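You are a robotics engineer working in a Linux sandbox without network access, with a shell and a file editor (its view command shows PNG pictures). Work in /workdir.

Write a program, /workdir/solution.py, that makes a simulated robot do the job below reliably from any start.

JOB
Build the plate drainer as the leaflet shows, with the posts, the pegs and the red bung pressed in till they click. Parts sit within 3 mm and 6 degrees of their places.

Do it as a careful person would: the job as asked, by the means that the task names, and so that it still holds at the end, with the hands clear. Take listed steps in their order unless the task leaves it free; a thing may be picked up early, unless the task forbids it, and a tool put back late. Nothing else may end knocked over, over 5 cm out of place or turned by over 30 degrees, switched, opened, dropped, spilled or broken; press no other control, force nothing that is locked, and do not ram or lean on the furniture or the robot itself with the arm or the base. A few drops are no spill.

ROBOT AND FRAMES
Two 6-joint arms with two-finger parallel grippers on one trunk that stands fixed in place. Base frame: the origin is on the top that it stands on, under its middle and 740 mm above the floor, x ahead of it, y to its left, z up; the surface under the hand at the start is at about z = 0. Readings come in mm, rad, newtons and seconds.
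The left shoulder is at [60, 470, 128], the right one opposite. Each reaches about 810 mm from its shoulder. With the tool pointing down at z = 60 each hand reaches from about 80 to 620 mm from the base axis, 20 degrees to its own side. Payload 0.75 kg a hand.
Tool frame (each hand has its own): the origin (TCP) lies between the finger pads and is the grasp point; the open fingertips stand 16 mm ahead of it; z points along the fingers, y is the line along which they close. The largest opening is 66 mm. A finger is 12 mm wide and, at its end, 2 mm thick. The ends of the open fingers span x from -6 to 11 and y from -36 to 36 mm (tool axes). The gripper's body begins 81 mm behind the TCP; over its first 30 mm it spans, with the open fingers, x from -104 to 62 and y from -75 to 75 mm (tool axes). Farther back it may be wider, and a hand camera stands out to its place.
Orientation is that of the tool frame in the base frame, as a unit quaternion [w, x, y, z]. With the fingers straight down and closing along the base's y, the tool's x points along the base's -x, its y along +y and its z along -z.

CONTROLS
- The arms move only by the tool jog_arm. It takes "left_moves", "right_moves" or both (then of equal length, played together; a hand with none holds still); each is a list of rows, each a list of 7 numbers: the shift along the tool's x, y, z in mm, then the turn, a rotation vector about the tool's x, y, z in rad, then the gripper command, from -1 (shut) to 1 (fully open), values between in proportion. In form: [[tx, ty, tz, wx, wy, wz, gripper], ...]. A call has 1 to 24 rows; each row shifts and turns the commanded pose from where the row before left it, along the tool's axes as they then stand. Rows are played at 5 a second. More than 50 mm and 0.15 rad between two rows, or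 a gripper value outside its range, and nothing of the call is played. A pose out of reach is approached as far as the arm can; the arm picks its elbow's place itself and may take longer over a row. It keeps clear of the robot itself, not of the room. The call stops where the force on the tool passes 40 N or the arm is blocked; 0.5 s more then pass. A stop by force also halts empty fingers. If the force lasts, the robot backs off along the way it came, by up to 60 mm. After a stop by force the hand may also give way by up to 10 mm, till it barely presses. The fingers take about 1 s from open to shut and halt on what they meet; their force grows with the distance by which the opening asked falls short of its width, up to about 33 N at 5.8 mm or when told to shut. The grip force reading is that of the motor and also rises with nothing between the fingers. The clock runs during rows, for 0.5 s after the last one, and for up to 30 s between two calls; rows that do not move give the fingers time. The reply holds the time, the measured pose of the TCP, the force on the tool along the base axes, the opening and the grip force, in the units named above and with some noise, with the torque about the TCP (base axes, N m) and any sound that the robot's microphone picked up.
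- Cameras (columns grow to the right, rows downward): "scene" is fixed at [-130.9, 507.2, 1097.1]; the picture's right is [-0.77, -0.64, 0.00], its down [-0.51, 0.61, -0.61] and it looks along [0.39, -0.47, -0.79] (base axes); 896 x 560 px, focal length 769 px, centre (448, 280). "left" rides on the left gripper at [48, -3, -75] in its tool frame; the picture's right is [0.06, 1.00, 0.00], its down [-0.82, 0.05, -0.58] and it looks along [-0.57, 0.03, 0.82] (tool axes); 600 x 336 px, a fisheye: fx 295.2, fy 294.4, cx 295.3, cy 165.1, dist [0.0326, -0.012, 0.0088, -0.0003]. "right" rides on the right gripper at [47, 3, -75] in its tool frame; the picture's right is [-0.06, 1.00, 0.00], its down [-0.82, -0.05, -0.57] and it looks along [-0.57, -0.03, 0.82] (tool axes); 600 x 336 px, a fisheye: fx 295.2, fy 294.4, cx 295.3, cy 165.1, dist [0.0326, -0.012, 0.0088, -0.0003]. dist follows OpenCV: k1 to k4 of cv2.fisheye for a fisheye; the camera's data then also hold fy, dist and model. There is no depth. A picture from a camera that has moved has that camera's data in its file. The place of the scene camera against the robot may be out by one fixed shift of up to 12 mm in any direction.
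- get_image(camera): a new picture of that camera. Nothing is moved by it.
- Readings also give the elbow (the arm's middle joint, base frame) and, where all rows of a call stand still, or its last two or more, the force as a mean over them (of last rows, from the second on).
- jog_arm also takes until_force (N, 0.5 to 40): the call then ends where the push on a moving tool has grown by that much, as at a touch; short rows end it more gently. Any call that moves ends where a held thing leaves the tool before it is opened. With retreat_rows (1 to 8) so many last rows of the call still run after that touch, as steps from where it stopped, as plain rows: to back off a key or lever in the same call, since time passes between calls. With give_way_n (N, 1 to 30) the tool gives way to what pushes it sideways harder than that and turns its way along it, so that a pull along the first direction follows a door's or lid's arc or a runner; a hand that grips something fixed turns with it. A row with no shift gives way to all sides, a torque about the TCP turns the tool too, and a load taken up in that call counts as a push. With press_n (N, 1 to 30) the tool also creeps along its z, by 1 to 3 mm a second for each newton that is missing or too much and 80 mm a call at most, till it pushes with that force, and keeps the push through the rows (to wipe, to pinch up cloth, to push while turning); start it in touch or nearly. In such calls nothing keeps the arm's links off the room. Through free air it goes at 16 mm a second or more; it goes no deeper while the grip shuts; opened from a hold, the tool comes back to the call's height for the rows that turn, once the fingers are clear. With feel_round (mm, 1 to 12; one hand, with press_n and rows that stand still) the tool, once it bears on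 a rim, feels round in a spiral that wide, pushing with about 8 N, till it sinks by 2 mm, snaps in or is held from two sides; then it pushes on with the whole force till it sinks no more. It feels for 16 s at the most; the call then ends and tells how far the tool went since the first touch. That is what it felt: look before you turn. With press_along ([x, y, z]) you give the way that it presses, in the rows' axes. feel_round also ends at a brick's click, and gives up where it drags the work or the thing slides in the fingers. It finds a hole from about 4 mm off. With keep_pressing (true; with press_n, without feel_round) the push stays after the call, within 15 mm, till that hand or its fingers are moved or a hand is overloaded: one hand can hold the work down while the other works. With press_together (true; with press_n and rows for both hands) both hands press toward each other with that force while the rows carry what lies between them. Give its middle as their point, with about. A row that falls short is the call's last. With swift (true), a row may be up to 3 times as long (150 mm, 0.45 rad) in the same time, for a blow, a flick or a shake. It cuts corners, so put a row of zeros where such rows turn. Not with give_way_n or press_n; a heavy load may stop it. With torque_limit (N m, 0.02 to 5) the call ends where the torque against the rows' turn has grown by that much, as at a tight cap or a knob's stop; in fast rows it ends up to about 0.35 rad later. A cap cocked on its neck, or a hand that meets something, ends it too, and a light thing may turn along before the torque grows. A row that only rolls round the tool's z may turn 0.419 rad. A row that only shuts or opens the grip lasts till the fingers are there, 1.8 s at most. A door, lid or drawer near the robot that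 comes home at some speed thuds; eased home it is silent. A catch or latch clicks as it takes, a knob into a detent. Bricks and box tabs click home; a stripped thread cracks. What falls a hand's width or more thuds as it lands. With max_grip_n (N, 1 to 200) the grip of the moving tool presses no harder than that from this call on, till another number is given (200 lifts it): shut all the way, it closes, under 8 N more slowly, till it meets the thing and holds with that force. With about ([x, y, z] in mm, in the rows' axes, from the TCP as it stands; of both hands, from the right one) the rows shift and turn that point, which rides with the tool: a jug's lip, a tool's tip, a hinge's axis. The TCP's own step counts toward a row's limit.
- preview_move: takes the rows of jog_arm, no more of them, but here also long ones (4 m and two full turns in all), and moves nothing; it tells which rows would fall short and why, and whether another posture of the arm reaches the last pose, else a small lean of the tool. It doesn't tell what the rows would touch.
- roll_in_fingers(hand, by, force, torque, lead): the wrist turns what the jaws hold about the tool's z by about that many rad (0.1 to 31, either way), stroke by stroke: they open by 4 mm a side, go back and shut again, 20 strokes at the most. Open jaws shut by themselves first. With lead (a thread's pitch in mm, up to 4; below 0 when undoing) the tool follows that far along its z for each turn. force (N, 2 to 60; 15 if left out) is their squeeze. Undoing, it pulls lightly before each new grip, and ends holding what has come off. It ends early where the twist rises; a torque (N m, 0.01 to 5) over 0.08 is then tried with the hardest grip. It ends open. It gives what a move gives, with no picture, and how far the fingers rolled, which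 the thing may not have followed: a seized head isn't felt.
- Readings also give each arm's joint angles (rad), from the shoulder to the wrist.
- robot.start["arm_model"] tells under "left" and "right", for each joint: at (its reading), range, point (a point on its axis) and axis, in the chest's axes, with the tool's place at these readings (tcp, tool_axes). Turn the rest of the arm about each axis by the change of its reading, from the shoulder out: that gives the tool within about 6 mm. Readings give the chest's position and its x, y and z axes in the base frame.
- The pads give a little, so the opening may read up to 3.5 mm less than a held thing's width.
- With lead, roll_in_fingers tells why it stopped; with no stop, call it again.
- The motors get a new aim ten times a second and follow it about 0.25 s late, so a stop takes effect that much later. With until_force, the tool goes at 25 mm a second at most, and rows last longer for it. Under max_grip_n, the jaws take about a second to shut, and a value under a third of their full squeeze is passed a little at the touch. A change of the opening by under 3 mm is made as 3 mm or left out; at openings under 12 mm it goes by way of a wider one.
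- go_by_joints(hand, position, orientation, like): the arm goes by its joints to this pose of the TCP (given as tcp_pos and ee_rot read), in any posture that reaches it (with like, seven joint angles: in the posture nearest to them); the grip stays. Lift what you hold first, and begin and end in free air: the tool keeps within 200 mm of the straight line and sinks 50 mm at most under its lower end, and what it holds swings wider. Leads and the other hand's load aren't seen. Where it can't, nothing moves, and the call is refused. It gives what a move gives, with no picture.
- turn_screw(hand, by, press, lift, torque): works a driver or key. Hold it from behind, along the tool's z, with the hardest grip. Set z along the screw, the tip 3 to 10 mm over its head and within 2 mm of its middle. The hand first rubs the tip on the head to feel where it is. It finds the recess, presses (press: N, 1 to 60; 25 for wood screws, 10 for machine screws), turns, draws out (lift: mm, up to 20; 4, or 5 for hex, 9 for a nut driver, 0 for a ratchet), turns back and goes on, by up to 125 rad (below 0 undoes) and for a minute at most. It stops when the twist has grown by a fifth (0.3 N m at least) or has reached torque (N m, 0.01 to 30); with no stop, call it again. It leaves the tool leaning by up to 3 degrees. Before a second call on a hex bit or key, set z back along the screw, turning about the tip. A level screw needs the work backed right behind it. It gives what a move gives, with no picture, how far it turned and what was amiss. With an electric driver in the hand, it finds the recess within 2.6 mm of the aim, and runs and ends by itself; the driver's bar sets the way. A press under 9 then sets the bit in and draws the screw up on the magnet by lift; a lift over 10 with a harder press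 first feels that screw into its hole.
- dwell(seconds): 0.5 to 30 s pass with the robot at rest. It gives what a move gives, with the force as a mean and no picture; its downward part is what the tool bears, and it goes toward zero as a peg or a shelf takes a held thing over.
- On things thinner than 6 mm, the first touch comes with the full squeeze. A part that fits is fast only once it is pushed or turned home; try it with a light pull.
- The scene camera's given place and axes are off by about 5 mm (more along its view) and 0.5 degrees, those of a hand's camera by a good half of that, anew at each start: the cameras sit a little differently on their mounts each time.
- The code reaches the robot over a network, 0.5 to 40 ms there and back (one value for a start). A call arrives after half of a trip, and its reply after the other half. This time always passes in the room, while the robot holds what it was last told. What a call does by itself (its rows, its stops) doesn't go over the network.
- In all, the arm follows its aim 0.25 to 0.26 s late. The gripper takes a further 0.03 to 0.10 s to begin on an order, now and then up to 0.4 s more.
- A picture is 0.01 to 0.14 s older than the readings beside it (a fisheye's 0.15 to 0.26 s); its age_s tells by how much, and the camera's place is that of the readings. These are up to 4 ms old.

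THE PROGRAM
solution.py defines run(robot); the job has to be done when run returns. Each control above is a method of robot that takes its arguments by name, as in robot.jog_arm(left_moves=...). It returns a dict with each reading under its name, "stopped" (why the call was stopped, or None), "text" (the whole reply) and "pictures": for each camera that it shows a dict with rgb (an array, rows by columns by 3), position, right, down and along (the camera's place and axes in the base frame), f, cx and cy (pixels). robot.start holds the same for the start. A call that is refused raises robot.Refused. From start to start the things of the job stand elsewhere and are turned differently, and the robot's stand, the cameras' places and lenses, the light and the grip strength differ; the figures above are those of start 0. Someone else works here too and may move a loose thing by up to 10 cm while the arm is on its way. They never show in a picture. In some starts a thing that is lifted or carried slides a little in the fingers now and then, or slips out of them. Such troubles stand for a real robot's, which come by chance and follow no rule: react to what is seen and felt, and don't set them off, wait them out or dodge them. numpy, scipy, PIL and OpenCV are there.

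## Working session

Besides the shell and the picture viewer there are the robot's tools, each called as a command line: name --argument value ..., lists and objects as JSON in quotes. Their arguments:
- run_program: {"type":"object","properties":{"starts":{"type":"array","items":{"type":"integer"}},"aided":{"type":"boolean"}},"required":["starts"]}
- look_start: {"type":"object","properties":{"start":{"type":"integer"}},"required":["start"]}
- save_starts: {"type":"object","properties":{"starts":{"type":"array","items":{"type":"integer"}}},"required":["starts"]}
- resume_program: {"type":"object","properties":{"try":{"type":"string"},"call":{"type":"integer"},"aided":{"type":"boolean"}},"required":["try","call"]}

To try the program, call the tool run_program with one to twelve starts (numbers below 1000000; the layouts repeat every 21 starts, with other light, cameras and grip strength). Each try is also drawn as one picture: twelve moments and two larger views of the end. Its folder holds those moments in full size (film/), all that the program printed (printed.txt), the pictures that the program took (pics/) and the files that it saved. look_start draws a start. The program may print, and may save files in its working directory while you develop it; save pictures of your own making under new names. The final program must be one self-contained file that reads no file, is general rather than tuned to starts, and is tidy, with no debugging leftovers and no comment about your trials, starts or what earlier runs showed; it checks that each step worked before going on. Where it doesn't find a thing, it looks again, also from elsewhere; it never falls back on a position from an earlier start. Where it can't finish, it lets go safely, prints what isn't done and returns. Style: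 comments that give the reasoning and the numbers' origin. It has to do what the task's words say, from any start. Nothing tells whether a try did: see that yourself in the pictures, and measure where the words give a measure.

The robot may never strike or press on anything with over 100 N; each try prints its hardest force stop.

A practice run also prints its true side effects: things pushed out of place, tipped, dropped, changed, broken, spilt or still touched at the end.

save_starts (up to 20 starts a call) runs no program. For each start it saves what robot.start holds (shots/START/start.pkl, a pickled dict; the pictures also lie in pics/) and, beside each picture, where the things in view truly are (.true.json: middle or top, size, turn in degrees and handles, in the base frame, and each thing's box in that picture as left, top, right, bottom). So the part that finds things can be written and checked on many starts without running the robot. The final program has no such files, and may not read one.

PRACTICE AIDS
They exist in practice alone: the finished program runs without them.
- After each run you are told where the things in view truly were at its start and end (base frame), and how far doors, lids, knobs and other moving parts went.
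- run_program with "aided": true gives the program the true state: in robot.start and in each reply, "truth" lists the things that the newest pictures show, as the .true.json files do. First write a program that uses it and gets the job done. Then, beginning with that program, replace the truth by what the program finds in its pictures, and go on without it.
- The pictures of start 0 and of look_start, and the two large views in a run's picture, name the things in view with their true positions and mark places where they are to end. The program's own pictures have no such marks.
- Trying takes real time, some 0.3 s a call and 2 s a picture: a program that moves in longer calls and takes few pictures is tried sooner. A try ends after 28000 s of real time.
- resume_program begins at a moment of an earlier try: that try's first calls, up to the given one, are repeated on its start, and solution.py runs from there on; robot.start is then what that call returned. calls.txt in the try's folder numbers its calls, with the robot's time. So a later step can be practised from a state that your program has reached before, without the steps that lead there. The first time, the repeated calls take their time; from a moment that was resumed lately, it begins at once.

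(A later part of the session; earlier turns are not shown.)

```bash
cd /workdir; awk '/install hoop/{n++} n==2' runs/015_start79/trace.txt | cut -c1-130 | grep -v "base n=" | head -130
```

```text
> install hoop #119 t=184.7 cpu=35
> pick right hoop grasp[11]  #119 t=184.7 cpu=36
> reach_for right hoop grasp[11]  #120 t=188.5 cpu=36
   [122] r stand n=489 s=0.70 [1.3 0.  0.2] [0.1 0.2 0. ] 
   [122] r hoop n=78 s=0.70 [0.2 0.2 0.3] [ 0.1  0.  -0. ] 
< reach_for [ 0.36  0.36 -0.   -0.   -0.    0.  ]
> fit hoop hoop  #129 t=202.3 cpu=37
> watch hoop  #130 t=205.2 cpu=37
< watch [ 1.29  0.36  1.38 -0.51  0.88  0.8 ]
   [132] l hoop n=85 s=0.67 [ 2.  -0.5 -0. ] [-0.1 -1.7 -0. ] 
   [133] r hoop n=82 s=0.50 [-0.5 -0.6 -0.4] [-0.2  0.1  0.2] 
> lower hoop  hoop -1.5 #134 t=209.8 cpu=37
    134 [ 0.6  1.2 13.5  0.8  1.2 13.4] F [-6.1 -6.2 -1.7] gap 3.5 lag [  2   8 -10  -7   6   5] 
    135 [ 0.9 -1.3  9.1  1.3 -1.3  9.4] F [-3.8 -3.8  0.3] gap 3.5 lag [ 2  4 -6 -3  2  7] 
    136 [-0.2 -0.6  6.2 -0.6 -0.6  6.4] F [ 0.7 -0.6  2.7] gap 3.5 lag [ 0  5  4  4 -1 -6] 
    137 [-0.5  0.3  3.9 -0.3  0.3  4.1] F [0.6 1.3 3.5] gap 3.5 lag [1 7 1 3 1 0] 
    138 [-0.4  2.1 -0.4  0.   2.1 -1.2] F [-4.7 -3.9  0.8] gap 3.5 lag [ -2   0   8  -3 -10   4] 
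    139 [ 0.5  1.1 -0.6  0.8  1.1 -1.1] F [-3.4 -3.4  1.5] gap 3.5 lag [-2  2  8 -6 -6  6] 
    140 [ 1.5 -1.2 -0.9  1.5 -1.2 -0.8] F [0.9 1.3 5.2] gap 3.5 lag [-1  2 12 -4 -4  4] 
    141 [ 6.2 -2.7 -2.2  6.3 -2.7 -0.8] F [ 3.2  3.9 13.2] gap 3.5 lag [-1 15 11 -4 10  0] 
> press right 12.5 2.5 #142 t=217.5 cpu=37
    142 [ 0.4  0.9  0.8  0.1 -0.2  0. ] F [-4.6 -4.  -0. ] gap 3.5 lag [ -1 -11  -4   2 -13   0] 
< lower [ 6.25 -2.74 22.48]
   [145] l hoop n=93 s=0.55 [-0.7  0.2  0.1] [-0.7  0.1  0.1] 
   [146] r hoop n=86 s=0.52 [-1.2 -1.3  0.1] [-0.9  0.7 -0.4] 
> lower hoop  hoop -1.5 #147 t=220.7 cpu=38
    147 [-2.6 -0.3  6.9 -3.2 -0.3  7.1] F [ 3.9  3.4 -1.8] gap 3.5 lag [ -1 -24  11   9 -10  -9] 
    148 [0.6 0.1 4.5 0.4 0.1 4.8] F [7.3 8.5 0.5] gap 3.5 lag [ -2 -21   4   1   0  -4] 
    149 [ 1.  -0.4  4.3  0.9 -0.4  4.8] F [6.8 7.1 0.1] gap 3.5 lag [ -3 -21  10   3  -4  -4] 
    150 [-1.3 -1.   1.5 -1.3 -1.   2. ] F [ 6.7  7.1 -0.1] gap 3.5 lag [  0 -21   4   3  -1   0] 
    151 [-1.4 -0.9  1.2 -1.4 -0.9  1.8] F [5.5 5.1 0.4] gap 3.5 lag [  4 -21   5   4  -4   3] 
    152 [ 0.4 -1.2 -1.4  0.2 -1.2 -1.7] F [-6.  -7.  -2.1] gap 3.5 lag [ 5 -2  1  0  0  3] 
    153 [ 0.3 -1.2 -1.8  0.1 -1.2 -1.9] F [2.7 1.3 5.5] gap 3.5 lag [ 3  2  7 -2  3  2] 
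    154 [ 3.2 -4.3 -4.   3.  -4.3 -2.7] F [4.5 2.7 8.8] gap 3.5 lag [ 2  9 13  2  5 -5] 
> press right 11.5 2.5 #155 t=228.3 cpu=38
    155 [ 2.4 -2.9 -1.3 -0.   0.  -0.2] F [ 4.2  1.9 10.7] gap 3.5 lag [10 13 10 -1 10  2] 
    156 [ 2.5 -1.8 -1.3  0.2 -0.1 -0.1] F [3.9 1.  5. ] gap 3.5 lag [13 -2 -1 -1  2  6] 
    157 [-0.1 -8.  -6.4 -1.1 -8.  -5.2] F [ 9.   4.5 12.9] gap 3.5 lag [14  8 13  3  8  2] 
> press right 11.5 2.5 #158 t=231.5 cpu=38
    158 [ 0.2  0.5 -0.   0.2 -0.   0.1] F [4.2 1.5 3.4] gap 3.5 lag [  6 -13  -5   1  -7   6] 
< lower [-0.61 -8.03 18.23]
> press right 12 17.527741766605285 #159 t=232.6 cpu=38
    159 [ 0.1  0.3 -0.2  0.1 -0.1 -0. ] F [ 8.3  4.3 10. ] gap 3.5 lag [ 6 -1  1 -2  6  6] 
    160 [ 0.1 -0.  -0.3  0.  -0.1 -0. ] F [6.5 2.  9.4] gap 3.5 lag [ 6  5  5 -2 11  6] 
    161 [ 0.9 -2.2 -1.  -0.2 -0.1 -0.3] F [ 9.   3.3 13.9] gap 3.5 lag [ 9 12  6  1 17  2] 
    162 [ 0.1 -0.6 -0.1 -0.2 -0.1 -0.1] F [ 0.7 -3.3  1.2] gap 3.5 lag [ 7 -7 -6  8 -2  0] 
> shows_in hoop hoop 4 #163 t=237.2 cpu=38
   [163] l hoop n=84 s=0.46 [-1.4  0.8  0.1] [0.7 1.  0. ] 
< shows_in False
   [166] l hoop n=91 s=0.73 [1.  2.5 1. ] [ 1.9 -0.8  0.7] 
   [167] r hoop n=83 s=0.51 [-0.1 -0.2 -0.2] [ 0.  0. -0.] 
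   [170] l hoop n=86 s=0.72 [0.7 0.4 0.1] [ 0.6 -0.4  0.2] 
   [171] r hoop n=80 s=0.49 [-0.2 -0.2 -0. ] [-0.1  0.1 -0.1] 
   [174] l hoop n=85 s=0.70 [-0.5 -0.7  0.2] [-0.5  0.2 -0.1] 
   [175] r hoop n=83 s=0.48 [ 0.4  0.4 -0.1] [ 0.1 -0.3  0.2] 
> lower hoop  hoop -1.5 #176 t=243.6 cpu=38
    176 [-0.2  0.5 12.7 -0.3  0.5 12.9] F [ 8.4  8.2 -0.3] gap 3.5 lag [ -3 -19   5   3  -3  -5] 
    177 [ 0.6  0.4  9.9  0.5  0.4 10.1] F [0.4 0.4 3.7] gap 3.5 lag [-3  9  2  2  1 -4] 
    178 [-0.3  1.4  4.6 -0.4  1.4  4. ] F [-1.3 -2.   1.1] gap 3.5 lag [-3  0  7  2 -7 -4] 
    179 [-0.   0.4  4.   0.6  0.4  3.9] F [2.7 2.2 3. ] gap 3.5 lag [-3  2  4 -3 -1  6] 
    180 [-0.5  0.9  3.3 -0.2  0.9  3. ] F [1.6 1.7 2.8] gap 3.5 lag [-3  3  6 -2 -6  4] 
    181 [-0.1  0.6  2.9  0.1  0.6  2.7] F [1.6 1.3 3.2] gap 3.5 lag [-3  2  8 -2 -7  4] 
    182 [ 0.1 -0.3  0.3 -0.2 -0.3  0.4] F [2.3 1.6 3.3] gap 3.5 lag [-3  2  2  2  2 -3] 
    183 [ 0.6 -0.4 -0.5  0.4 -0.4 -0.2] F [0.  0.7 6.4] gap 3.5 lag [-3  6  7  4 -2 -7] 
> press right 12.3 2.5 #184 t=251.3 cpu=38
    184 [-1.6  0.4 -0.7 -0.1  0.2  0.2] F [-0.4  0.4  9.6] gap 3.5 lag [-4 17 12  0  5 -2] 
    185 [-4.1  2.3 -2.2 -0.2  0.4  0.5] F [-1.9 -0.  13.6] gap 3.5 lag [-12  21  17  -2   7  -1] 
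    186 [-4.9  4.7 -2.9  0.1  0.4  0.5] F [-3.8 -0.4  2.8] gap 3.5 lag [-20  -1   4  -4  -7  -4] 
    187 [ 7.8  4.1 -3.5  8.6  4.1 -3.3] F [-2.4  2.4 11.9] gap 3.5 lag [-16  10  15  -7  -5  -6] 
> press right 12.3 2.5 #188 t=255.6 cpu=38
    188 [ 1.5  1.2  0.7  0.5 -0.4 -0.1] F [-1.8  0.7  1.8] gap 3.5 lag [-4 -9 -4 -4 -7 -3] 
< lower [ 8.16  4.14 20.61]
> watch hoop  #190 t=257.9 cpu=38
< watch [ 1.26  0.43  0.92 -0.25  1.44  0.54]
   [192] l hoop n=116 s=0.59 [ 1.3  2.6 -1.6] [ 1.8 -0.2  0.6] 
   [193] r hoop n=83 s=0.41 [-0.4 -0.3  0.2] [-0.2  0.1 -0.1] REJECTED
> lower hoop  hoop -1.5 #194 t=260.3 cpu=39
    194 [-2.5 -3.2  8.7 -2.6 -3.2  8.7] F [ 8.8  7.5 -0.7] gap 3.5 lag [ 10 -22   5  -1   0   8] 
    195 [-1.7 -1.1  6.1 -1.8 -1.1  6.1] F [7.7 7.7 1.1] gap 3.5 lag [  5 -21   4  -1  -2   4] 
    196 [0.5 0.2 6.  0.3 0.2 6.2] F [6.9 4.8 0.2] gap 3.5 lag [  0 -21  11   4  -9  -3] 
    197 [0.5 1.1 1.3 0.6 1.1 1.3] F [6.9 7.8 0.3] gap 3.5 lag [ -2 -21   6  -3  -5   0] 
    198 [ 2.  -0.6  0.3  2.2 -0.6  1.1] F [6.9 7.8 1.9] gap 3.5 lag [ -3 -19   6  -4   4   0] 
    199 [-1.3 -0.9 -4.3 -1.8 -0.9 -4.2] F [-5.4 -5.5  1. ] gap 3.5 lag [-1  2 -6  4  2 -5] 
    200 [ 2.9 -0.3 -6.5  3.7 -0.3 -5.7] F [-0.1  0.5  6.4] gap 3.5 lag [-2 10  4  1  6  4] 
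> press right 11.5 2.5 #201 t=267.1 cpu=39
    201 [ -3.7  -3.7 -14.3  -1.6   1.7  -0.3] F [-0.4  0.2  1.5] gap 3.5 lag [ 0 -2  1  1  2 -4] 
    202 [ -0.7  -1.4 -26.3  -1.2  -1.4 -26.7] F [2.2 1.5 6.2] gap 3.5 lag [ 2  1  8 -3 -3  0] 
< lower [-0.94 -1.38 -2.5 ]
> press right 12 -3.1998498389938392 #203 t=269.2 cpu=39
    203 [ 0.6  0.8  0.2  0.3 -0.2 -0.1] F [1.  1.6 3.1] gap 3.5 lag [ 0 -3  1 -2 -1 -1] 
> shows_in hoop hoop 4 #204 t=270.3 cpu=39
   [204] l hoop n=80 s=0.54 [ 1.1  4.9 -0.5] [ 1.5 -0.8  0.7] 
< shows_in True
< fit False
> inspect hoop hoop #207 t=273.6 cpu=39
   [207] l hoop n=107 s=0.25 [ 0.2 -0.6  3.2] [ 1.1  0.1 -0.7] REJECTED
   [208] r hoop n=93 s=0.43 [ 0.7  0.3 -5.2] [-0.3 -2.6 -0.7] REJECTED
> confirm hoop #209 t=273.6 cpu=40
   [211] r hoop n=65 s=0.42 [ 0.4 -0.8  0.7] [0.8 0.1 0.2] REJECTED
   [213] r hoop n=111 s=0.33 [-0.4  0.1 -0.4] [-1.3  0.7 -0.3] REJECTED
< confirm False
!  inspect the hoop is not in its seat
> recover #214 t=282.9 cpu=40
> hunt hoop #214 t=282.9 cpu=40
> find hoop  #216 t=284.0 cpu=40
< find False
> find hoop  #218 t=286.5 cpu=40
< find False
> find hoop  #220 t=288.1 cpu=41
< find False
> find hoop  #222 t=289.6 cpu=41
< find False
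> find hoop  #224 t=292.0 cpu=41
< find False
> find hoop  #226 t=294.5 cpu=41
< find False
> find hoop  #228 t=297.0 cpu=42
< find False
> find hoop  #231 t=301.1 cpu=42
< find False
> find hoop  #234 t=307.5 cpu=42
< find False
> find hoop  #237 t=313.7 cpu=43
< find True
> confirm hoop  #237 t=313.7 cpu=43
   [239] r hoop n=52 s=0.31 [-1.7 -0.6 -0. ] [-0.   0.   0.8] REJECTED
   [241] r hoop n=85 s=0.62 [-9.6 -2.4 -0.1] [0.  0.1 6.7] 
< confirm True
> pick right hoop grasp[2]  #242 t=320.6 cpu=44
> reach_for right hoop grasp[2]  #242 t=320.6 cpu=44
```

```bash
cd /workdir; ls; wc -l src/*; cat build.sh; ls runs | tail -30
```

```text
__pycache__
an1.py
an10.py
an11.py
an12.py
an2.py
an3.py
an4.py
an5.py
an6.py
an7.py
an8.py
an9.py
b0.pkl
b1.pkl
b2.pkl
build.sh
dv.py
e.py
e1.py
e2.py
e3.py
ed.py
fake.py
fr.pkl
geo.py
jl.py
k0.pkl
kin0.py
lay.py
lg.py
lib0.py
m1.py
m2.py
m3.py
m4.py
m5.py
mdl.py
mont.py
none.py
old
ov.py
pics
pm.py
prep.py
prof.py
rec.py
runs
shots
skip.py
solution.py
src
st.py
start0
t1.py
t10.py
t11.py
t12.py
t13.py
t2.py
t3.py
t4.py
t5.py
t6.py
t7.py
t8.py
t9.py
v
views.pkl
x0.py
x1.py
x2.py
xt.py
    15 src/00_head.py
   101 src/10_geometry.py
   190 src/20_shape.py
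   281 src/30_photo.py
    40 src/35_hand.py
   261 src/40_parts.py
   321 src/55_arm.py
   111 src/60_chart.py
   134 src/70_space.py
    98 src/75_bench.py
   174 src/77_survey.py
   319 src/80_handling.py
   104 src/85_passing.py
    85 src/90_job.py
  2234 total
#!/bin/bash
# usage: build.sh [experiment file]; without it the final program is built
cd /workdir
if [ -n "$1" ]; then cat src/*.py rec.py "$@" > solution.py; else cat src/*.py > solution.py; fi
python3 -m py_compile solution.py
012_start25
012_start27
012_start30
012_start31
012_start32
012_start35
012_start36
012_start37
012_start39
013_start63
013_start64
013_start65
013_start66
013_start67
013_start68
013_start69
013_start70
014_start69
015_start72
015_start73
015_start74
015_start75
015_start76
015_start77
015_start78
015_start79
015_start80
015_start81
015_start82
015_start83
```

```bash
cd /workdir; cat src/00_head* src/10_geometry* src/20_shape* src/30_photo*
```

```text
"""Builds the plate drainer."""

import copy
import heapq
from contextlib import suppress
from functools import cache, cached_property
from itertools import islice, product

import cv2
import numpy as np
from scipy.spatial.distance import cdist
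from scipy.spatial.transform import Rotation

cv2.setNumThreads(1)        # the pictures are small: more threads only add overhead

# ---------------------------------------------------------------------------------------------
# Geometry. Lengths are in mm, angles in rad; a pose is a 4 x 4 matrix.
# ---------------------------------------------------------------------------------------------

X, Y, Z = np.eye(3)
IDENTITY = np.eye(4)
DEG = np.pi / 180


def unit(v):
    v = np.asarray(v, float)
    return v / np.maximum(np.linalg.norm(v, axis=-1, keepdims=True), 1e-12)


def dots(a, b):
    return np.einsum("...i,...i->...", a, b)


def cross(a, b):
    """As np.cross, which is slow on small arrays."""
    return a[..., [1, 2, 0]] * b[..., [2, 0, 1]] - a[..., [2, 0, 1]] * b[..., [1, 2, 0]]


def rotation(vector):
    return cv2.Rodrigues(np.array(vector, float))[0]


def rotation_vector(matrix):
    return Rotation.from_matrix(matrix).as_rotvec()


def pose(position=(0, 0, 0), axes=np.eye(3)):
    result = IDENTITY.copy()
    result[:3, :3], result[:3, 3] = axes, position
    return result


def shift(x=0.0, y=0.0, z=0.0):
    return pose((x, y, z))


def spin(axis, angle):
    return pose(axes=rotation(np.asarray(axis) * angle))


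def nudge(six):
    """The pose given by a shift and a rotation vector."""
    return pose(six[:3], rotation(six[3:]))


def six_of(t):
    return np.r_[t[:3, 3], rotation_vector(t[:3, :3])]


def inverse(t):
    return pose(-t[:3, :3].T @ t[:3, 3], t[:3, :3].T)


def moved(t, points):
    return np.asarray(points, float) @ t[:3, :3].T + t[:3, 3]


def moved_balls(t, balls):
    return np.concatenate([moved(t, balls[:, :3]), balls[:, 3:]], 1)


def carry(t):
    """The matrix that restates a small nudge made in frame t in the frame that t is given in."""
    result = np.zeros((6, 6))
    result[:3, :3] = result[3:, 3:] = t[:3, :3]
    result[:3, 3:] = np.cross(t[:3, 3], t[:3, :3].T).T
    return result


def heading(t):
    return np.arctan2(t[1, 0], t[0, 0])


def on_table(x, y, yaw, z=0.0):
    return shift(x, y, z) @ spin(Z, yaw)


def pointing(yaw=0.0, pitch=0.0, roll=0.0):
    """Tool axes, from degrees. At zero the fingers point down and the camera looks ahead (+x);
    pitch swings the fingers ahead, roll to the left, and yaw then turns it all to the left."""
    return rotation(Z * yaw * DEG) @ rotation(-Y * pitch * DEG) @ rotation(X * roll * DEG) @ np.diag([-1.0, 1, -1])


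def tilt(t):
    return np.arccos(np.clip(t[2, 2], -1, 1))


def wrap(angle, period=2 * np.pi):
    return (angle + period / 2) % period - period / 2


def spread(mm, degrees):
    """A covariance of a pose from standard deviations (one number or three for each kind)."""
    return np.diag(np.r_[np.ones(3) * mm, np.ones(3) * degrees * DEG] ** 2)


# ---------------------------------------------------------------------------------------------
# Shapes: the edges of a thing that a camera can follow, and the solids that hide other edges.
# ---------------------------------------------------------------------------------------------

# A cue weighs red, green and blue so that the thing comes out higher than what lies behind it.
ANY, BRIGHT, DARK, BLUISH, REDDISH, GREENISH, TEALISH, YELLOWISH = range(8)
CUES = unit([(0, 0, 0), (1, 1, 1), (-1, -1, -1), (-1, 0, 1), (2, -1.5, -0.5), (-1.4, 2, -0.6), (-2, 1, 1),
             (0.7, 1.3, -2)])


class Shape:
    """Sample points on the edges of a rigid thing, in its own frame.

    A sharp edge has a tangent and the normals of its two faces. The outline of a round bar is
    kept as a point on the axis with a signed radius, since it moves with the viewpoint.
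    """

    def __init__(self):
        self.samples = np.zeros((0, 14))    # point, tangent, two normals, radius, cue
        self.bars = np.zeros((0, 7))        # solid cylinders: two ends, radius
        self.boxes = np.zeros((0, 6))       # solid boxes: lowest and highest corner

    def add(self, points, tangent, face_a, face_b, radius, cue):
        rows = np.zeros((len(points), 14))
        rows[:, :3], rows[:, 3:6] = points, unit(tangent)
        rows[:, 6:9], rows[:, 9:12] = unit(face_a), unit(face_b)
        rows[:, 12], rows[:, 13] = radius, cue
        self.samples = np.vstack([self.samples, rows])

    @staticmethod
    def between(a, b, step):
        a, b = np.asarray(a, float), np.asarray(b, float)
        count = max(1, int(round(np.linalg.norm(b - a) / step)))
        return a + np.outer((np.arange(count) + 0.5) / count, b - a), b - a

    def line(self, a, b, face_a, face_b, cue, step=5.0):
        self.add(*self.between(a, b, step), face_a, face_b, 0, cue)

    def outline(self, a, b, radius, cue, step=4.0):
        for sign in (1, -1):
            self.add(*self.between(a, b, step), Z, Z, sign * radius, cue)

    def ring(self, centre, radius, face_a, face_b, cue, count=16, keep=None):
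        """A level circle; the faces' normals are given as (outward, upward)."""
        angles = (np.arange(count) + 0.5) * 2 * np.pi / count
        out = np.c_[np.cos(angles), np.sin(angles), np.zeros(count)]
        if keep is not None:
            out = out[keep(out)]
        self.add(np.asarray(centre) + radius * out, np.cross(Z, out), face_a[0] * out + face_a[1] * Z,
                 face_b[0] * out + face_b[1] * Z, 0, cue)

    def frame(self, half_x, half_y, z, face, sign, cue, centre=(0, 0), step=5.0):
        """A level rectangle between a face with normal `face` and walls that look out or in."""
        middle = np.r_[centre, z]
        for out, along, far, long in ((X, Y, half_x, half_y), (Y, X, half_y, half_x)):
            for side in (1, -1):
                at = middle + side * far * out
                self.line(at - (long - 1) * along, at + (long - 1) * along, face, sign * side * out, cue, step)

    def upright_edges(self, half_x, half_y, low, high, cue, centre=(0, 0)):
        for a in (1, -1):
            for b in (1, -1):
                foot = np.r_[centre, 0] + (a * half_x, b * half_y, 0)
                self.line(foot + low * Z, foot + high * Z, a * X, b * Y, cue)

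    def box(self, half_x, half_y, low, high, cue, centre=(0, 0), step=5.0):
        self.frame(half_x, half_y, high, Z, 1, cue, centre, step)
        self.frame(half_x, half_y, low, -Z, 1, cue, centre, step)
        self.upright_edges(half_x, half_y, low + 1, high - 1, cue, centre)
        self.solid_box(np.r_[centre, low] - (half_x, half_y, 0), np.r_[centre, high] + (half_x, half_y, 0))

    def drum(self, radius, low, high, cue, ends=(1, 1), step=4.0):
        """An upright cylinder; `ends` tells whether its lower and upper rims are free edges."""
        self.outline((low + 0.5) * Z, (high - 0.5) * Z, radius, cue, step)
        for z, way, free in ((low, -1, ends[0]), (high, 1, ends[1])):
            if free:
                self.ring(z * Z, radius, (0, way), (1, 0), cue, 20 if radius > 5 else 12)
        self.solid_bar(low * Z, high * Z, radius)

    def solid_bar(self, a, b, radius):
        self.bars = np.vstack([self.bars, np.r_[a, b, radius]])

    def solid_box(self, low, high):
        self.boxes = np.vstack([self.boxes, np.r_[low, high]])

    def solid_walls(self, half_x, half_y, thick, top, centre=(0, 0)):
        x, y = centre
        for side in (1, -1):
            xs = sorted((x + side * half_x, x + side * (half_x - thick)))
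            ys = sorted((y + side * half_y, y + side * (half_y - thick)))
            self.solid_box((xs[0], y - half_y, 0), (xs[1], y + half_y, top))
            self.solid_box((x - half_x, ys[0], 0), (x + half_x, ys[1], top))

    def plus(self, other, place):
        """This shape with another one added, which may be turned by right angles only."""
        samples, bars, result = other.samples.copy(), other.bars.copy(), Shape()
        samples[:, :3] = moved(place, samples[:, :3])
        for i in (3, 6, 9):
            samples[:, i:i + 3] = samples[:, i:i + 3] @ place[:3, :3].T
        bars[:, :3], bars[:, 3:6] = moved(place, bars[:, :3]), moved(place, bars[:, 3:6])
        corners = np.sort(moved(place, other.boxes.reshape(-1, 2, 3)), axis=1)
        result.samples, result.bars = np.vstack([self.samples, samples]), np.vstack([self.bars, bars])
        result.boxes = np.vstack([self.boxes, corners.reshape(-1, 6)])
        return result

    @cached_property
    def bounds(self):
        """The lowest and the highest corner of a box round the solids."""
        ends, radii = self.bars[:, :6].reshape(-1, 3), np.repeat(self.bars[:, 6:], 2, 0) * (1, 1, 0)
        corners = np.vstack([self.boxes.reshape(-1, 3), ends - radii, ends + radii])
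        return np.array([corners.min(0), corners.max(0)])

    @cached_property
    def middle(self):
        return self.bounds.mean(0)

    @cached_property
    def radius(self):
        return np.linalg.norm(self.bounds[1] - self.middle)

    @cached_property
    def balls(self):
        """Balls (x, y, z, radius) along the edges, about 8 mm apart, to stand for a carried thing."""
        balls = np.c_[self.samples[:, :3], abs(self.samples[:, 12]) + 1e-3]
        balls = balls[np.argsort(-balls[:, 3])]
        return balls[np.unique(np.round(balls[:, :3] / 8), axis=0, return_index=True)[1]]

    def gap(self, balls, enough):
        """The least distance from some balls to the solids; anything over `enough` is as good."""
        outside = np.maximum(np.maximum(self.bounds[0] - balls[:, :3], balls[:, :3] - self.bounds[1]), 0)
        balls = balls[np.sqrt(dots(outside, outside)) - balls[:, 3] < enough]
        if not len(balls):
            return enough
        centres = balls[:, None, :3]
        outside = np.maximum(np.maximum(self.boxes[:, :3] - centres, centres - self.boxes[:, 3:]), 0)
        axis, off = self.bars[:, 3:6] - self.bars[:, :3], centres - (self.bars[:, 3:6] + self.bars[:, :3]) / 2
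        along = dots(off, unit(axis))
        beside = np.sqrt(np.maximum(dots(off, off) - along ** 2, 0)) - self.bars[:, 6]
        beyond = abs(along) - np.linalg.norm(axis, axis=1) / 2
        gaps = np.hstack([np.sqrt(dots(outside, outside)), np.hypot(np.maximum(beside, 0), np.maximum(beyond, 0))])
        return min(enough, (gaps - balls[:, 3:]).min())

    def facing(self, eye):
        """The edges turned to an eye: points, tangents, a way to the side the cue favours, cues
        and the samples' numbers."""
        point, tangent, face_a, face_b = (self.samples[:, i:i + 3].copy() for i in (0, 3, 6, 9))
        radius, cue = self.samples[:, 12], self.samples[:, 13].astype(int)
        sight = unit(eye - point)
        to_a, to_b = dots(face_a, sight), dots(face_b, sight)
        side = -(face_a + face_b)
        keep = np.maximum(to_a, to_b) > 0.12
        # Where both faces show, the one that looks upward is the brighter: the light is overhead.
        crease = np.minimum(to_a, to_b) > 0.05
        rise = face_a[:, 2] - face_b[:, 2]
        side[crease] = (np.sign(rise + 1e-6)[:, None] * (face_a - face_b))[crease]
        round_ = radius != 0
        cue = np.where(crease & ~round_, np.where(abs(rise) > 0.4, BRIGHT, ANY), cue)
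        across = np.cross(tangent, sight)
        out = unit(across) * np.sign(radius)[:, None]
        point += out * abs(radius)[:, None]
        side[round_] = -out[round_]
        keep = np.where(round_, True, keep) & (np.linalg.norm(across, axis=1) > 0.07)
        return point[keep], tangent[keep], side[keep], cue[keep], np.flatnonzero(keep)

    def hides(self, eye, points, grow, slack):
        """Which points lie more than `slack` behind one of the solids, grown by `grow`."""
        length = np.linalg.norm(points - eye, axis=1)[:, None]
        ray = (points - eye) / length
        hidden = np.zeros(len(points), bool)
        with np.errstate(divide="ignore", invalid="ignore"):
            if len(self.boxes):
                a = (self.boxes[:, :3] - grow - eye) / ray[:, None]
                b = (self.boxes[:, 3:] + grow - eye) / ray[:, None]
                enter, leave = np.minimum(a, b).max(2), np.maximum(a, b).min(2)
                hidden |= ((enter < leave) & (leave > 0) & (enter < length - slack)).any(1)
            if len(self.bars):
                axis = self.bars[:, 3:6] - self.bars[:, :3]
                long = np.linalg.norm(axis, axis=1)
                axis, start = axis / long[:, None], eye - self.bars[:, :3]
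                climb, height = ray @ axis.T, dots(start, axis)
                square, mixed = 1 - climb ** 2, ray @ start.T - climb * height
                rest = dots(start, start) - height ** 2 - (self.bars[:, 6] + grow) ** 2
                root = np.sqrt(mixed ** 2 - square * rest)
                a, b = (-grow - height) / climb, (long + grow - height) / climb
                enter = np.maximum((-mixed - root) / square, np.minimum(a, b))
                leave = np.minimum((-mixed + root) / square, np.maximum(a, b))
                hidden |= ((enter < leave) & (leave > 0) & (enter < length - slack)).any(1)
        return hidden


# ---------------------------------------------------------------------------------------------
# Pictures, and fitting a shape to the edges in one.
# ---------------------------------------------------------------------------------------------

class Fit:
    """A shape's pose in the camera's frame, how firmly the picture holds it, and how well it fits."""

    def __init__(self, place, information=np.zeros((6, 6)), count=0, support=0.0, on_edge=None):
        self.place, self.information = place, information
        self.count, self.support, self.on_edge = count, support, on_edge

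    @property
    def merit(self):
        """Log odds against chance, which gives a support of up to 0.35. Some six points count as one."""
        return 0.38 * self.count * (self.support - 0.35)


def climb(draws, scores, sizes, stages):
    """Hill climbing by random steps. Returns several distinct leaders, the best first.

    `sizes` tells how far a unit of each coordinate moves the shape. A stage names the coarseness
    for `scores`, how far to scatter the leaders, how far apart to keep them and how many.
    """
    random = np.random.default_rng(0)
    for coarseness, scatter, apart, count in stages:
        if scatter:
            more = np.repeat(draws, 1200 // len(draws), 0)
            draws = np.vstack([draws, more + random.normal(size=more.shape) * np.minimum(scatter / sizes, 0.6)])
        draws, leaders = draws[np.argsort(-scores(draws, coarseness))], []
        while len(draws) and len(leaders) < count:
            leaders.append(draws[0])
            draws = draws[np.linalg.norm((draws - draws[0]) * sizes, axis=1) > apart]
        draws = np.array(leaders)
    return draws


class Photo:
    def __init__(self, picture):
        self.focal = np.array([picture["f"], picture["fy"]], np.float32)
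        self.centre = np.array([picture["cx"], picture["cy"]], np.float32)
        self.bend = np.array(picture["dist"], np.float32)
        self.rgb = cv2.GaussianBlur(np.asarray(picture["rgb"], np.float32), (0, 0), 0.6)
        self.size = np.array(self.rgb.shape[1::-1])
        self.clear = np.zeros(self.rgb.shape[:2], np.uint8)
        self.clear[3:-3, 3:-3] = 1

    def bent(self, angle):
        """OpenCV's fisheye model: the factor by which the lens stretches an angle off its axis."""
        a, k = np.minimum(angle, 1.4) ** 2, self.bend
        return 1 + a * (k[0] + a * (k[1] + a * (k[2] + a * k[3])))

    def project(self, points):
        off = np.sqrt(points[..., 0] ** 2 + points[..., 1] ** 2) + 1e-9
        angle = np.arctan2(off, points[..., 2])
        scale = angle * self.bent(angle) / off
        return np.stack([points[..., i] * scale * self.focal[i] + self.centre[i] for i in (0, 1)], -1)

    def cells(self, turns, shifts, points, scale, low, high):
        """For many poses at once: the rows and columns of some points in a window of a scaled-down map."""
        seen = np.float32(turns) @ np.float32(points).T + np.float32(shifts[..., None])
        at = (self.project(seen.transpose(0, 2, 1)) + 0.5) / scale
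        return tuple(np.clip(at[..., i] - np.float32(low[i]), 0, int(high[i] - low[i] - 1)).astype(int) for i in (1, 0))

    def rays(self, pixels):
        flat = (np.asarray(pixels, float) - self.centre) / self.focal
        angle = off = np.linalg.norm(flat, axis=-1, keepdims=True) + 1e-9
        for _ in range(6):
            angle = off / self.bent(angle)
        return np.concatenate([flat * np.sin(angle) / off, np.cos(angle)], -1)

    def cover(self, corners, margin):
        """Rule out the part of the picture behind a convex body."""
        i, j = np.triu_indices(len(corners), 1)
        share = np.linspace(0, 1, 7)[:, None, None]
        pixels = self.project(corners[i] * share + corners[j] * (1 - share)).reshape(-1, 2)
        hull = cv2.convexHull(pixels.round().astype(np.int32))
        cv2.fillConvexPoly(self.clear, hull, 0)
        cv2.polylines(self.clear, [hull], True, 0, 2 * margin)

    def shows(self, pixels):
        at = np.clip(pixels.round().astype(int), 0, self.size - 1)
        return self.clear[at[..., 1], at[..., 0]] > 0

    @staticmethod
    def hidden(points, others):
        """Which points lie behind one of some (shape, pose) pairs, all in the camera's frame."""
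        hidden, sight = np.zeros(len(points), bool), unit(points)
        for other, place in others:
            middle = moved(place, other.middle)
            near = middle @ middle - np.maximum(sight @ middle, 0) ** 2 < (other.radius + 1) ** 2
            if near.any():
                back = inverse(place)
                hidden[near] |= other.hides(back[:3, 3], moved(back, points[near]), 1.0, 4.0)
        return hidden

    def edges(self, shape, place, others=()):
        """The shape's edge points in view: points, pixels, normals in the picture, cues, numbers."""
        eye = inverse(place)[:3, 3]
        point, tangent, side, cue, number = shape.facing(eye)
        seen = moved(place, point)
        pixel = self.project(seen)
        keep = np.flatnonzero(self.shows(pixel))
        keep = keep[~shape.hides(eye, point[keep], -0.2, 3.5)]
        keep = keep[~self.hidden(seen[keep], others)]
        point, pixel = point[keep], pixel[keep]
        along = unit(self.project(moved(place, point + 0.1 * tangent[keep])) - pixel)
        normal = along[:, ::-1] * (1, -1)
        inward = dots(normal, self.project(moved(place, point + 0.1 * side[keep])) - pixel)
        return point, pixel, normal * np.where(inward < 0, -1, 1)[:, None], cue[keep], number[keep]

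    def slopes(self, place, point):
        """How each point's pixel moves with a nudge of the shape: points x 2 x 6."""
        pixel = self.project(moved(place, point))
        by_shift = np.stack([self.project(moved(place, point + 0.01 * e)) - pixel for e in (X, Y, Z)], 2) / 0.01
        return np.concatenate([by_shift, np.cross(point[:, None], by_shift)], 2)

    def promise(self, shape, place, others, alike):
        """The information on a shape's pose to be hoped for; edges before things coloured `alike` give little."""
        point, _, normal, _, _ = self.edges(shape, place, others)
        rows = np.einsum("ni,nij->nj", normal, self.slopes(place, point))
        return (rows.T * np.where(self.hidden(5 * moved(place, point), alike), 0.1, 1)) @ rows

    @staticmethod
    def contrast(slope, level, weights):
        """Contrast per pixel, and the cosine between the change of colour and a cue's weights."""
        change = slope / level
        return np.sqrt(dots(slope, slope)) / level.mean(-1), dots(change, weights) / np.sqrt(dots(change, change) + 1e-12)

    @staticmethod
    def suits(agree, cue):
        """An edge counts only where the colour changes the way that its cue expects."""
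        return np.clip(5 * agree + (cue == ANY), 0, 1)

    def crossings(self, pixel, normal, cue, reach):
        """Along each normal: where edges cross it (px) and how clear each is (0 to 1)."""
        steps = np.arange(-reach - 1, reach + 1.01, 0.5)
        line = pixel[:, None] + normal[:, None] * steps[:, None]
        profile = 0
        for aside in (-1.2, 0, 1.2):
            at = (line + aside * (normal[:, ::-1] * (1, -1))[:, None]).astype(np.float32)
            profile = profile + cv2.remap(self.rgb, at, None, cv2.INTER_CUBIC, borderMode=cv2.BORDER_REPLICATE) / 3
        slope = profile[:, 2:] - profile[:, :-2]
        clear, agree = self.contrast(slope, cv2.blur(profile, (9, 1))[:, 1:-1] + 25, CUES[cue][:, None])
        clear = clear * self.suits(agree, cue[:, None]) * self.shows(line[:, 1:-1])
        size = np.linalg.norm(slope, axis=2)
        before, here, after = size[:, :-2], size[:, 1:-1], size[:, 2:]
        peak = (here > before) & (here >= after)
        where = steps[2:-2] + 0.25 * peak * (before - after) / np.minimum(before - 2 * here + after, -1e-6)
        clear = clear[:, 1:-1] ** 2
        # The cameras' grain gives contrasts of about 0.02 a pixel; a plain edge gives 0.1 or more.
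        return where, peak * clear / (clear + 0.06 ** 2)

    def fit(self, shape, guess, doubt, others=(), reach=6.0, start=None):
        """Pull a shape onto the edges within `reach` px, held by the guess and its covariance."""
        place = guess if start is None else start
        hold = np.linalg.inv(doubt)
        for span in (reach, max(3.0, reach / 2), 2.5):
            point, pixel, normal, cue, number = self.edges(shape, place, others)
            if len(point) < 6:
                return Fit(guess)
            rows = np.einsum("ni,nij->nj", normal, self.slopes(place, point))
            where, clear = self.crossings(pixel, normal, cue, span)
            astray, step = six_of(inverse(guess) @ place), np.zeros(6)
            # Shade on a rounded edge shifts it by some 0.3 mm, which from close by is a pixel or more.
            shade = 0.3 * self.focal[0] / np.linalg.norm(moved(place, point), axis=1)
            for width in np.geomspace(span * 0.6, max(0.6, span / 6), 6):
                miss = where - (rows @ step)[:, None]
                weights = clear * np.exp(-0.5 * (miss / np.hypot(width, shade)[:, None]) ** 2)
                best = np.arange(len(point)), weights.argmax(1)
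                # Neighbouring points share their errors, so each counts as good to 1.1 px only.
                weight = weights[best] / (max(1.1, width) ** 2 + 2 * shade ** 2)
                information = (rows.T * weight) @ rows
                step = np.linalg.solve(information + hold, rows.T @ (weight * where[best]) - hold @ astray)
            place = place @ nudge(step)
        on_edge = np.full(len(shape.samples), np.nan)
        on_edge[number] = weights[best]
        return Fit(place, information, len(point), weights[best].mean(), on_edge)

    def edge_layers(self, low, high, cue):
        """For a window of the picture at half size, and 12 directions: the edges that suit a cue."""
        window = np.s_[2 * low[1]:2 * high[1], 2 * low[0]:2 * high[0]]
        small = cv2.resize(self.rgb[window], None, fx=0.5, fy=0.5, interpolation=cv2.INTER_AREA)
        level = cv2.blur(small, (3, 3)) + 25
        dx, dy = (cv2.Sobel(small, -1, *d, scale=1 / 8) for d in ((1, 0), (0, 1)))
        angles = np.arange(6, dtype=np.float32)[:, None, None, None] * np.pi / 6
        size, agree = self.contrast(dx * np.cos(angles) + dy * np.sin(angles), level, CUES[cue].astype(np.float32))
        layers = np.concatenate([size * self.suits(agree, cue), size * self.suits(-agree, cue)])
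        layers *= (layers > 0.88 * layers.max(0)) * self.clear[window][::2, ::2]
        return layers ** 2 / (layers ** 2 + 0.08 ** 2)

    @staticmethod
    def nearness(layer, blur):
        """How near each pixel is to an edge. Clutter has edges everywhere, so the local mean is taken off."""
        disc = cv2.getStructuringElement(cv2.MORPH_ELLIPSE, (2 * blur - 1,) * 2)
        layer = cv2.GaussianBlur(cv2.dilate(layer, disc), (0, 0), 0.7 * blur)
        return layer - 0.7 * cv2.blur(layer, (8 * blur + 5,) * 2)

    def search(self, shape, guess, doubt, others=(), tries=4000):
        """Find a shape whose pose is too unsure for fit(): score random poses, then fit the best."""
        point, pixel, normal, cue, _ = self.edges(shape, guess, others)
        if len(point) < 6:
            return Fit(guess)
        root = np.linalg.cholesky(doubt)
        slopes = self.slopes(guess, point).reshape(-1, 6) @ root
        sizes, ways = np.linalg.eigh(slopes.T @ slopes / len(point))
        sizes = np.sqrt(np.maximum(sizes, 1e-9))    # px of movement for each independent way to err
        if sizes[-1] < 2.5:
            return self.fit(shape, guess, doubt, others)
        random = np.random.default_rng(0)
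        some = random.permutation(len(point))[:160]
        point, cue = point[some], cue[some]
        layer = np.round(np.arctan2(normal[some, 1], normal[some, 0]) * 6 / np.pi).astype(int) % 12
        margin = 4 * np.linalg.norm(sizes) + 24
        low, high = np.clip([pixel.min(0) - margin, pixel.max(0) + margin], 0, self.size).astype(int) // 2
        layers = {c: self.edge_layers(low, high, c) for c in set(cue)}
        pairs, which = np.unique(np.c_[cue, layer], axis=0, return_inverse=True)
        clear = self.clear[::2, ::2][low[1]:high[1], low[0]:high[0]]
        maps = {blur: np.array([self.nearness(layers[c][i], blur) for c, i in pairs]) * clear for blur in (1, 2, 3)}

        def scores(draws, blur):
            steps = draws @ ways.T @ root.T
            turns = guess[:3, :3] @ Rotation.from_rotvec(steps[:, 3:]).as_matrix()
            rows, columns = self.cells(turns, moved(guess, steps[:, :3]), point, 2, low, high)
            return maps[blur][which.ravel(), rows, columns].mean(1) - 0.002 * dots(draws, draws)

        def odds(fit):
            # The guess is mostly right, but things do get knocked: its errors have long tails.
            astray = np.linalg.solve(root, six_of(inverse(guess) @ fit.place))
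            return fit.merit - 6 * np.log1p(astray @ astray / 6)

        best = climb(1.2 * random.normal(size=(tries, 6)), scores, sizes,
                     [(3, 0, 7.5, 25), (3, 4.0, 7.5, 15), (2, 2.5, 5, 8), (1, 1.5, 2.5, 5), (1, 0.8, 2.5, 3)])
        starts = [guess] + [guess @ nudge(root @ ways @ b) for b in best]
        return max((self.fit(shape, guess, doubt, others, 5.0, start) for start in starts), key=odds)

    @property
    def tints(self):
        """Logarithms of blue over red, of green over their mean, and of brightness."""
        red, green, blue = np.log(np.maximum(self.rgb, 0) + 4).transpose(2, 0, 1)
        return np.dstack([blue - red, green - (red + blue) / 2, green])

    def against(self, wood):
        """The tints less those of the wood, which takes out the camera's colour cast and exposure."""
        tints = self.tints
        unlike = abs(tints[..., 0] - wood[0]) + (self.clear == 0)
        return tints - np.r_[wood, np.median(tints[unlike <= max(0.1, np.percentile(unlike, 5)), 2])]

    def scan(self, table, bodies, halo, wood, swing):
        """Rough places on the table, as (score, pose), at which some points fall on their paints.

        `bodies` maps paints to points; the `halo` points lie round them and should miss the paints.
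        """
        tints, random, eye = self.against(wood).astype(np.float32), np.random.default_rng(0), inverse(table)
        maps, draws = [], []
        for paint, points in bodies.items():
            mask = cv2.inRange(tints, *paint) // 255 * self.clear
            layer = cv2.dilate(mask, np.ones((3, 3))).astype(np.float32)
            maps.append({blur: (cv2.GaussianBlur(layer, (0, 0), blur) - 0.5) * self.clear for blur in (1, 2)})
            # A draw supposes that a painted pixel shows one of the points, at a random heading.
            rays = self.rays(np.argwhere(mask)[:, ::-1]) @ eye[:3, :3].T
            rays = rays[rays[:, 2] < -eye[2, 3] / 800]
            if len(rays) < 12:
                return []
            ray, point, yaw = random.choice(rays, 6000), random.choice(points, 6000), random.uniform(-swing, swing, 6000)
            hit = eye[:3, 3] + ray * ((point[:, 2] - eye[2, 3]) / ray[:, 2])[:, None]
            draws.append(np.c_[(hit - Rotation.from_rotvec(np.outer(yaw, Z)).apply(point))[:, :2] / 100, yaw])
        samples = [random.choice(points, 48) for points in bodies.values()]

        def pixels(draws, points):
            turns = table[:3, :3] @ Rotation.from_rotvec(np.outer(draws[:, 2], Z)).as_matrix()
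            return self.cells(turns, moved(table, draws * (100, 100, 0)), points, 1, (0, 0), self.size)

        def scores(draws, blur):
            around = pixels(draws, halo)
            return np.mean([layers[blur][pixels(draws, points)].mean(1) - 0.6 * layers[blur][around].mean(1)
                            for layers, points in zip(maps, samples)], 0) - (abs(wrap(draws[:, 2])) > swing)

        sizes = np.array([100, 100, np.hypot(halo[:, 0], halo[:, 1]).mean()])
        best = climb(np.vstack(draws), scores, sizes, [(2, 0, 25, 30), (2, 12, 25, 15), (1, 5, 25, 8), (1, 2, 30, 4)])
        return [(score, on_table(100 * x, 100 * y, yaw)) for score, (x, y, yaw) in zip(scores(best, 1), best)]
```

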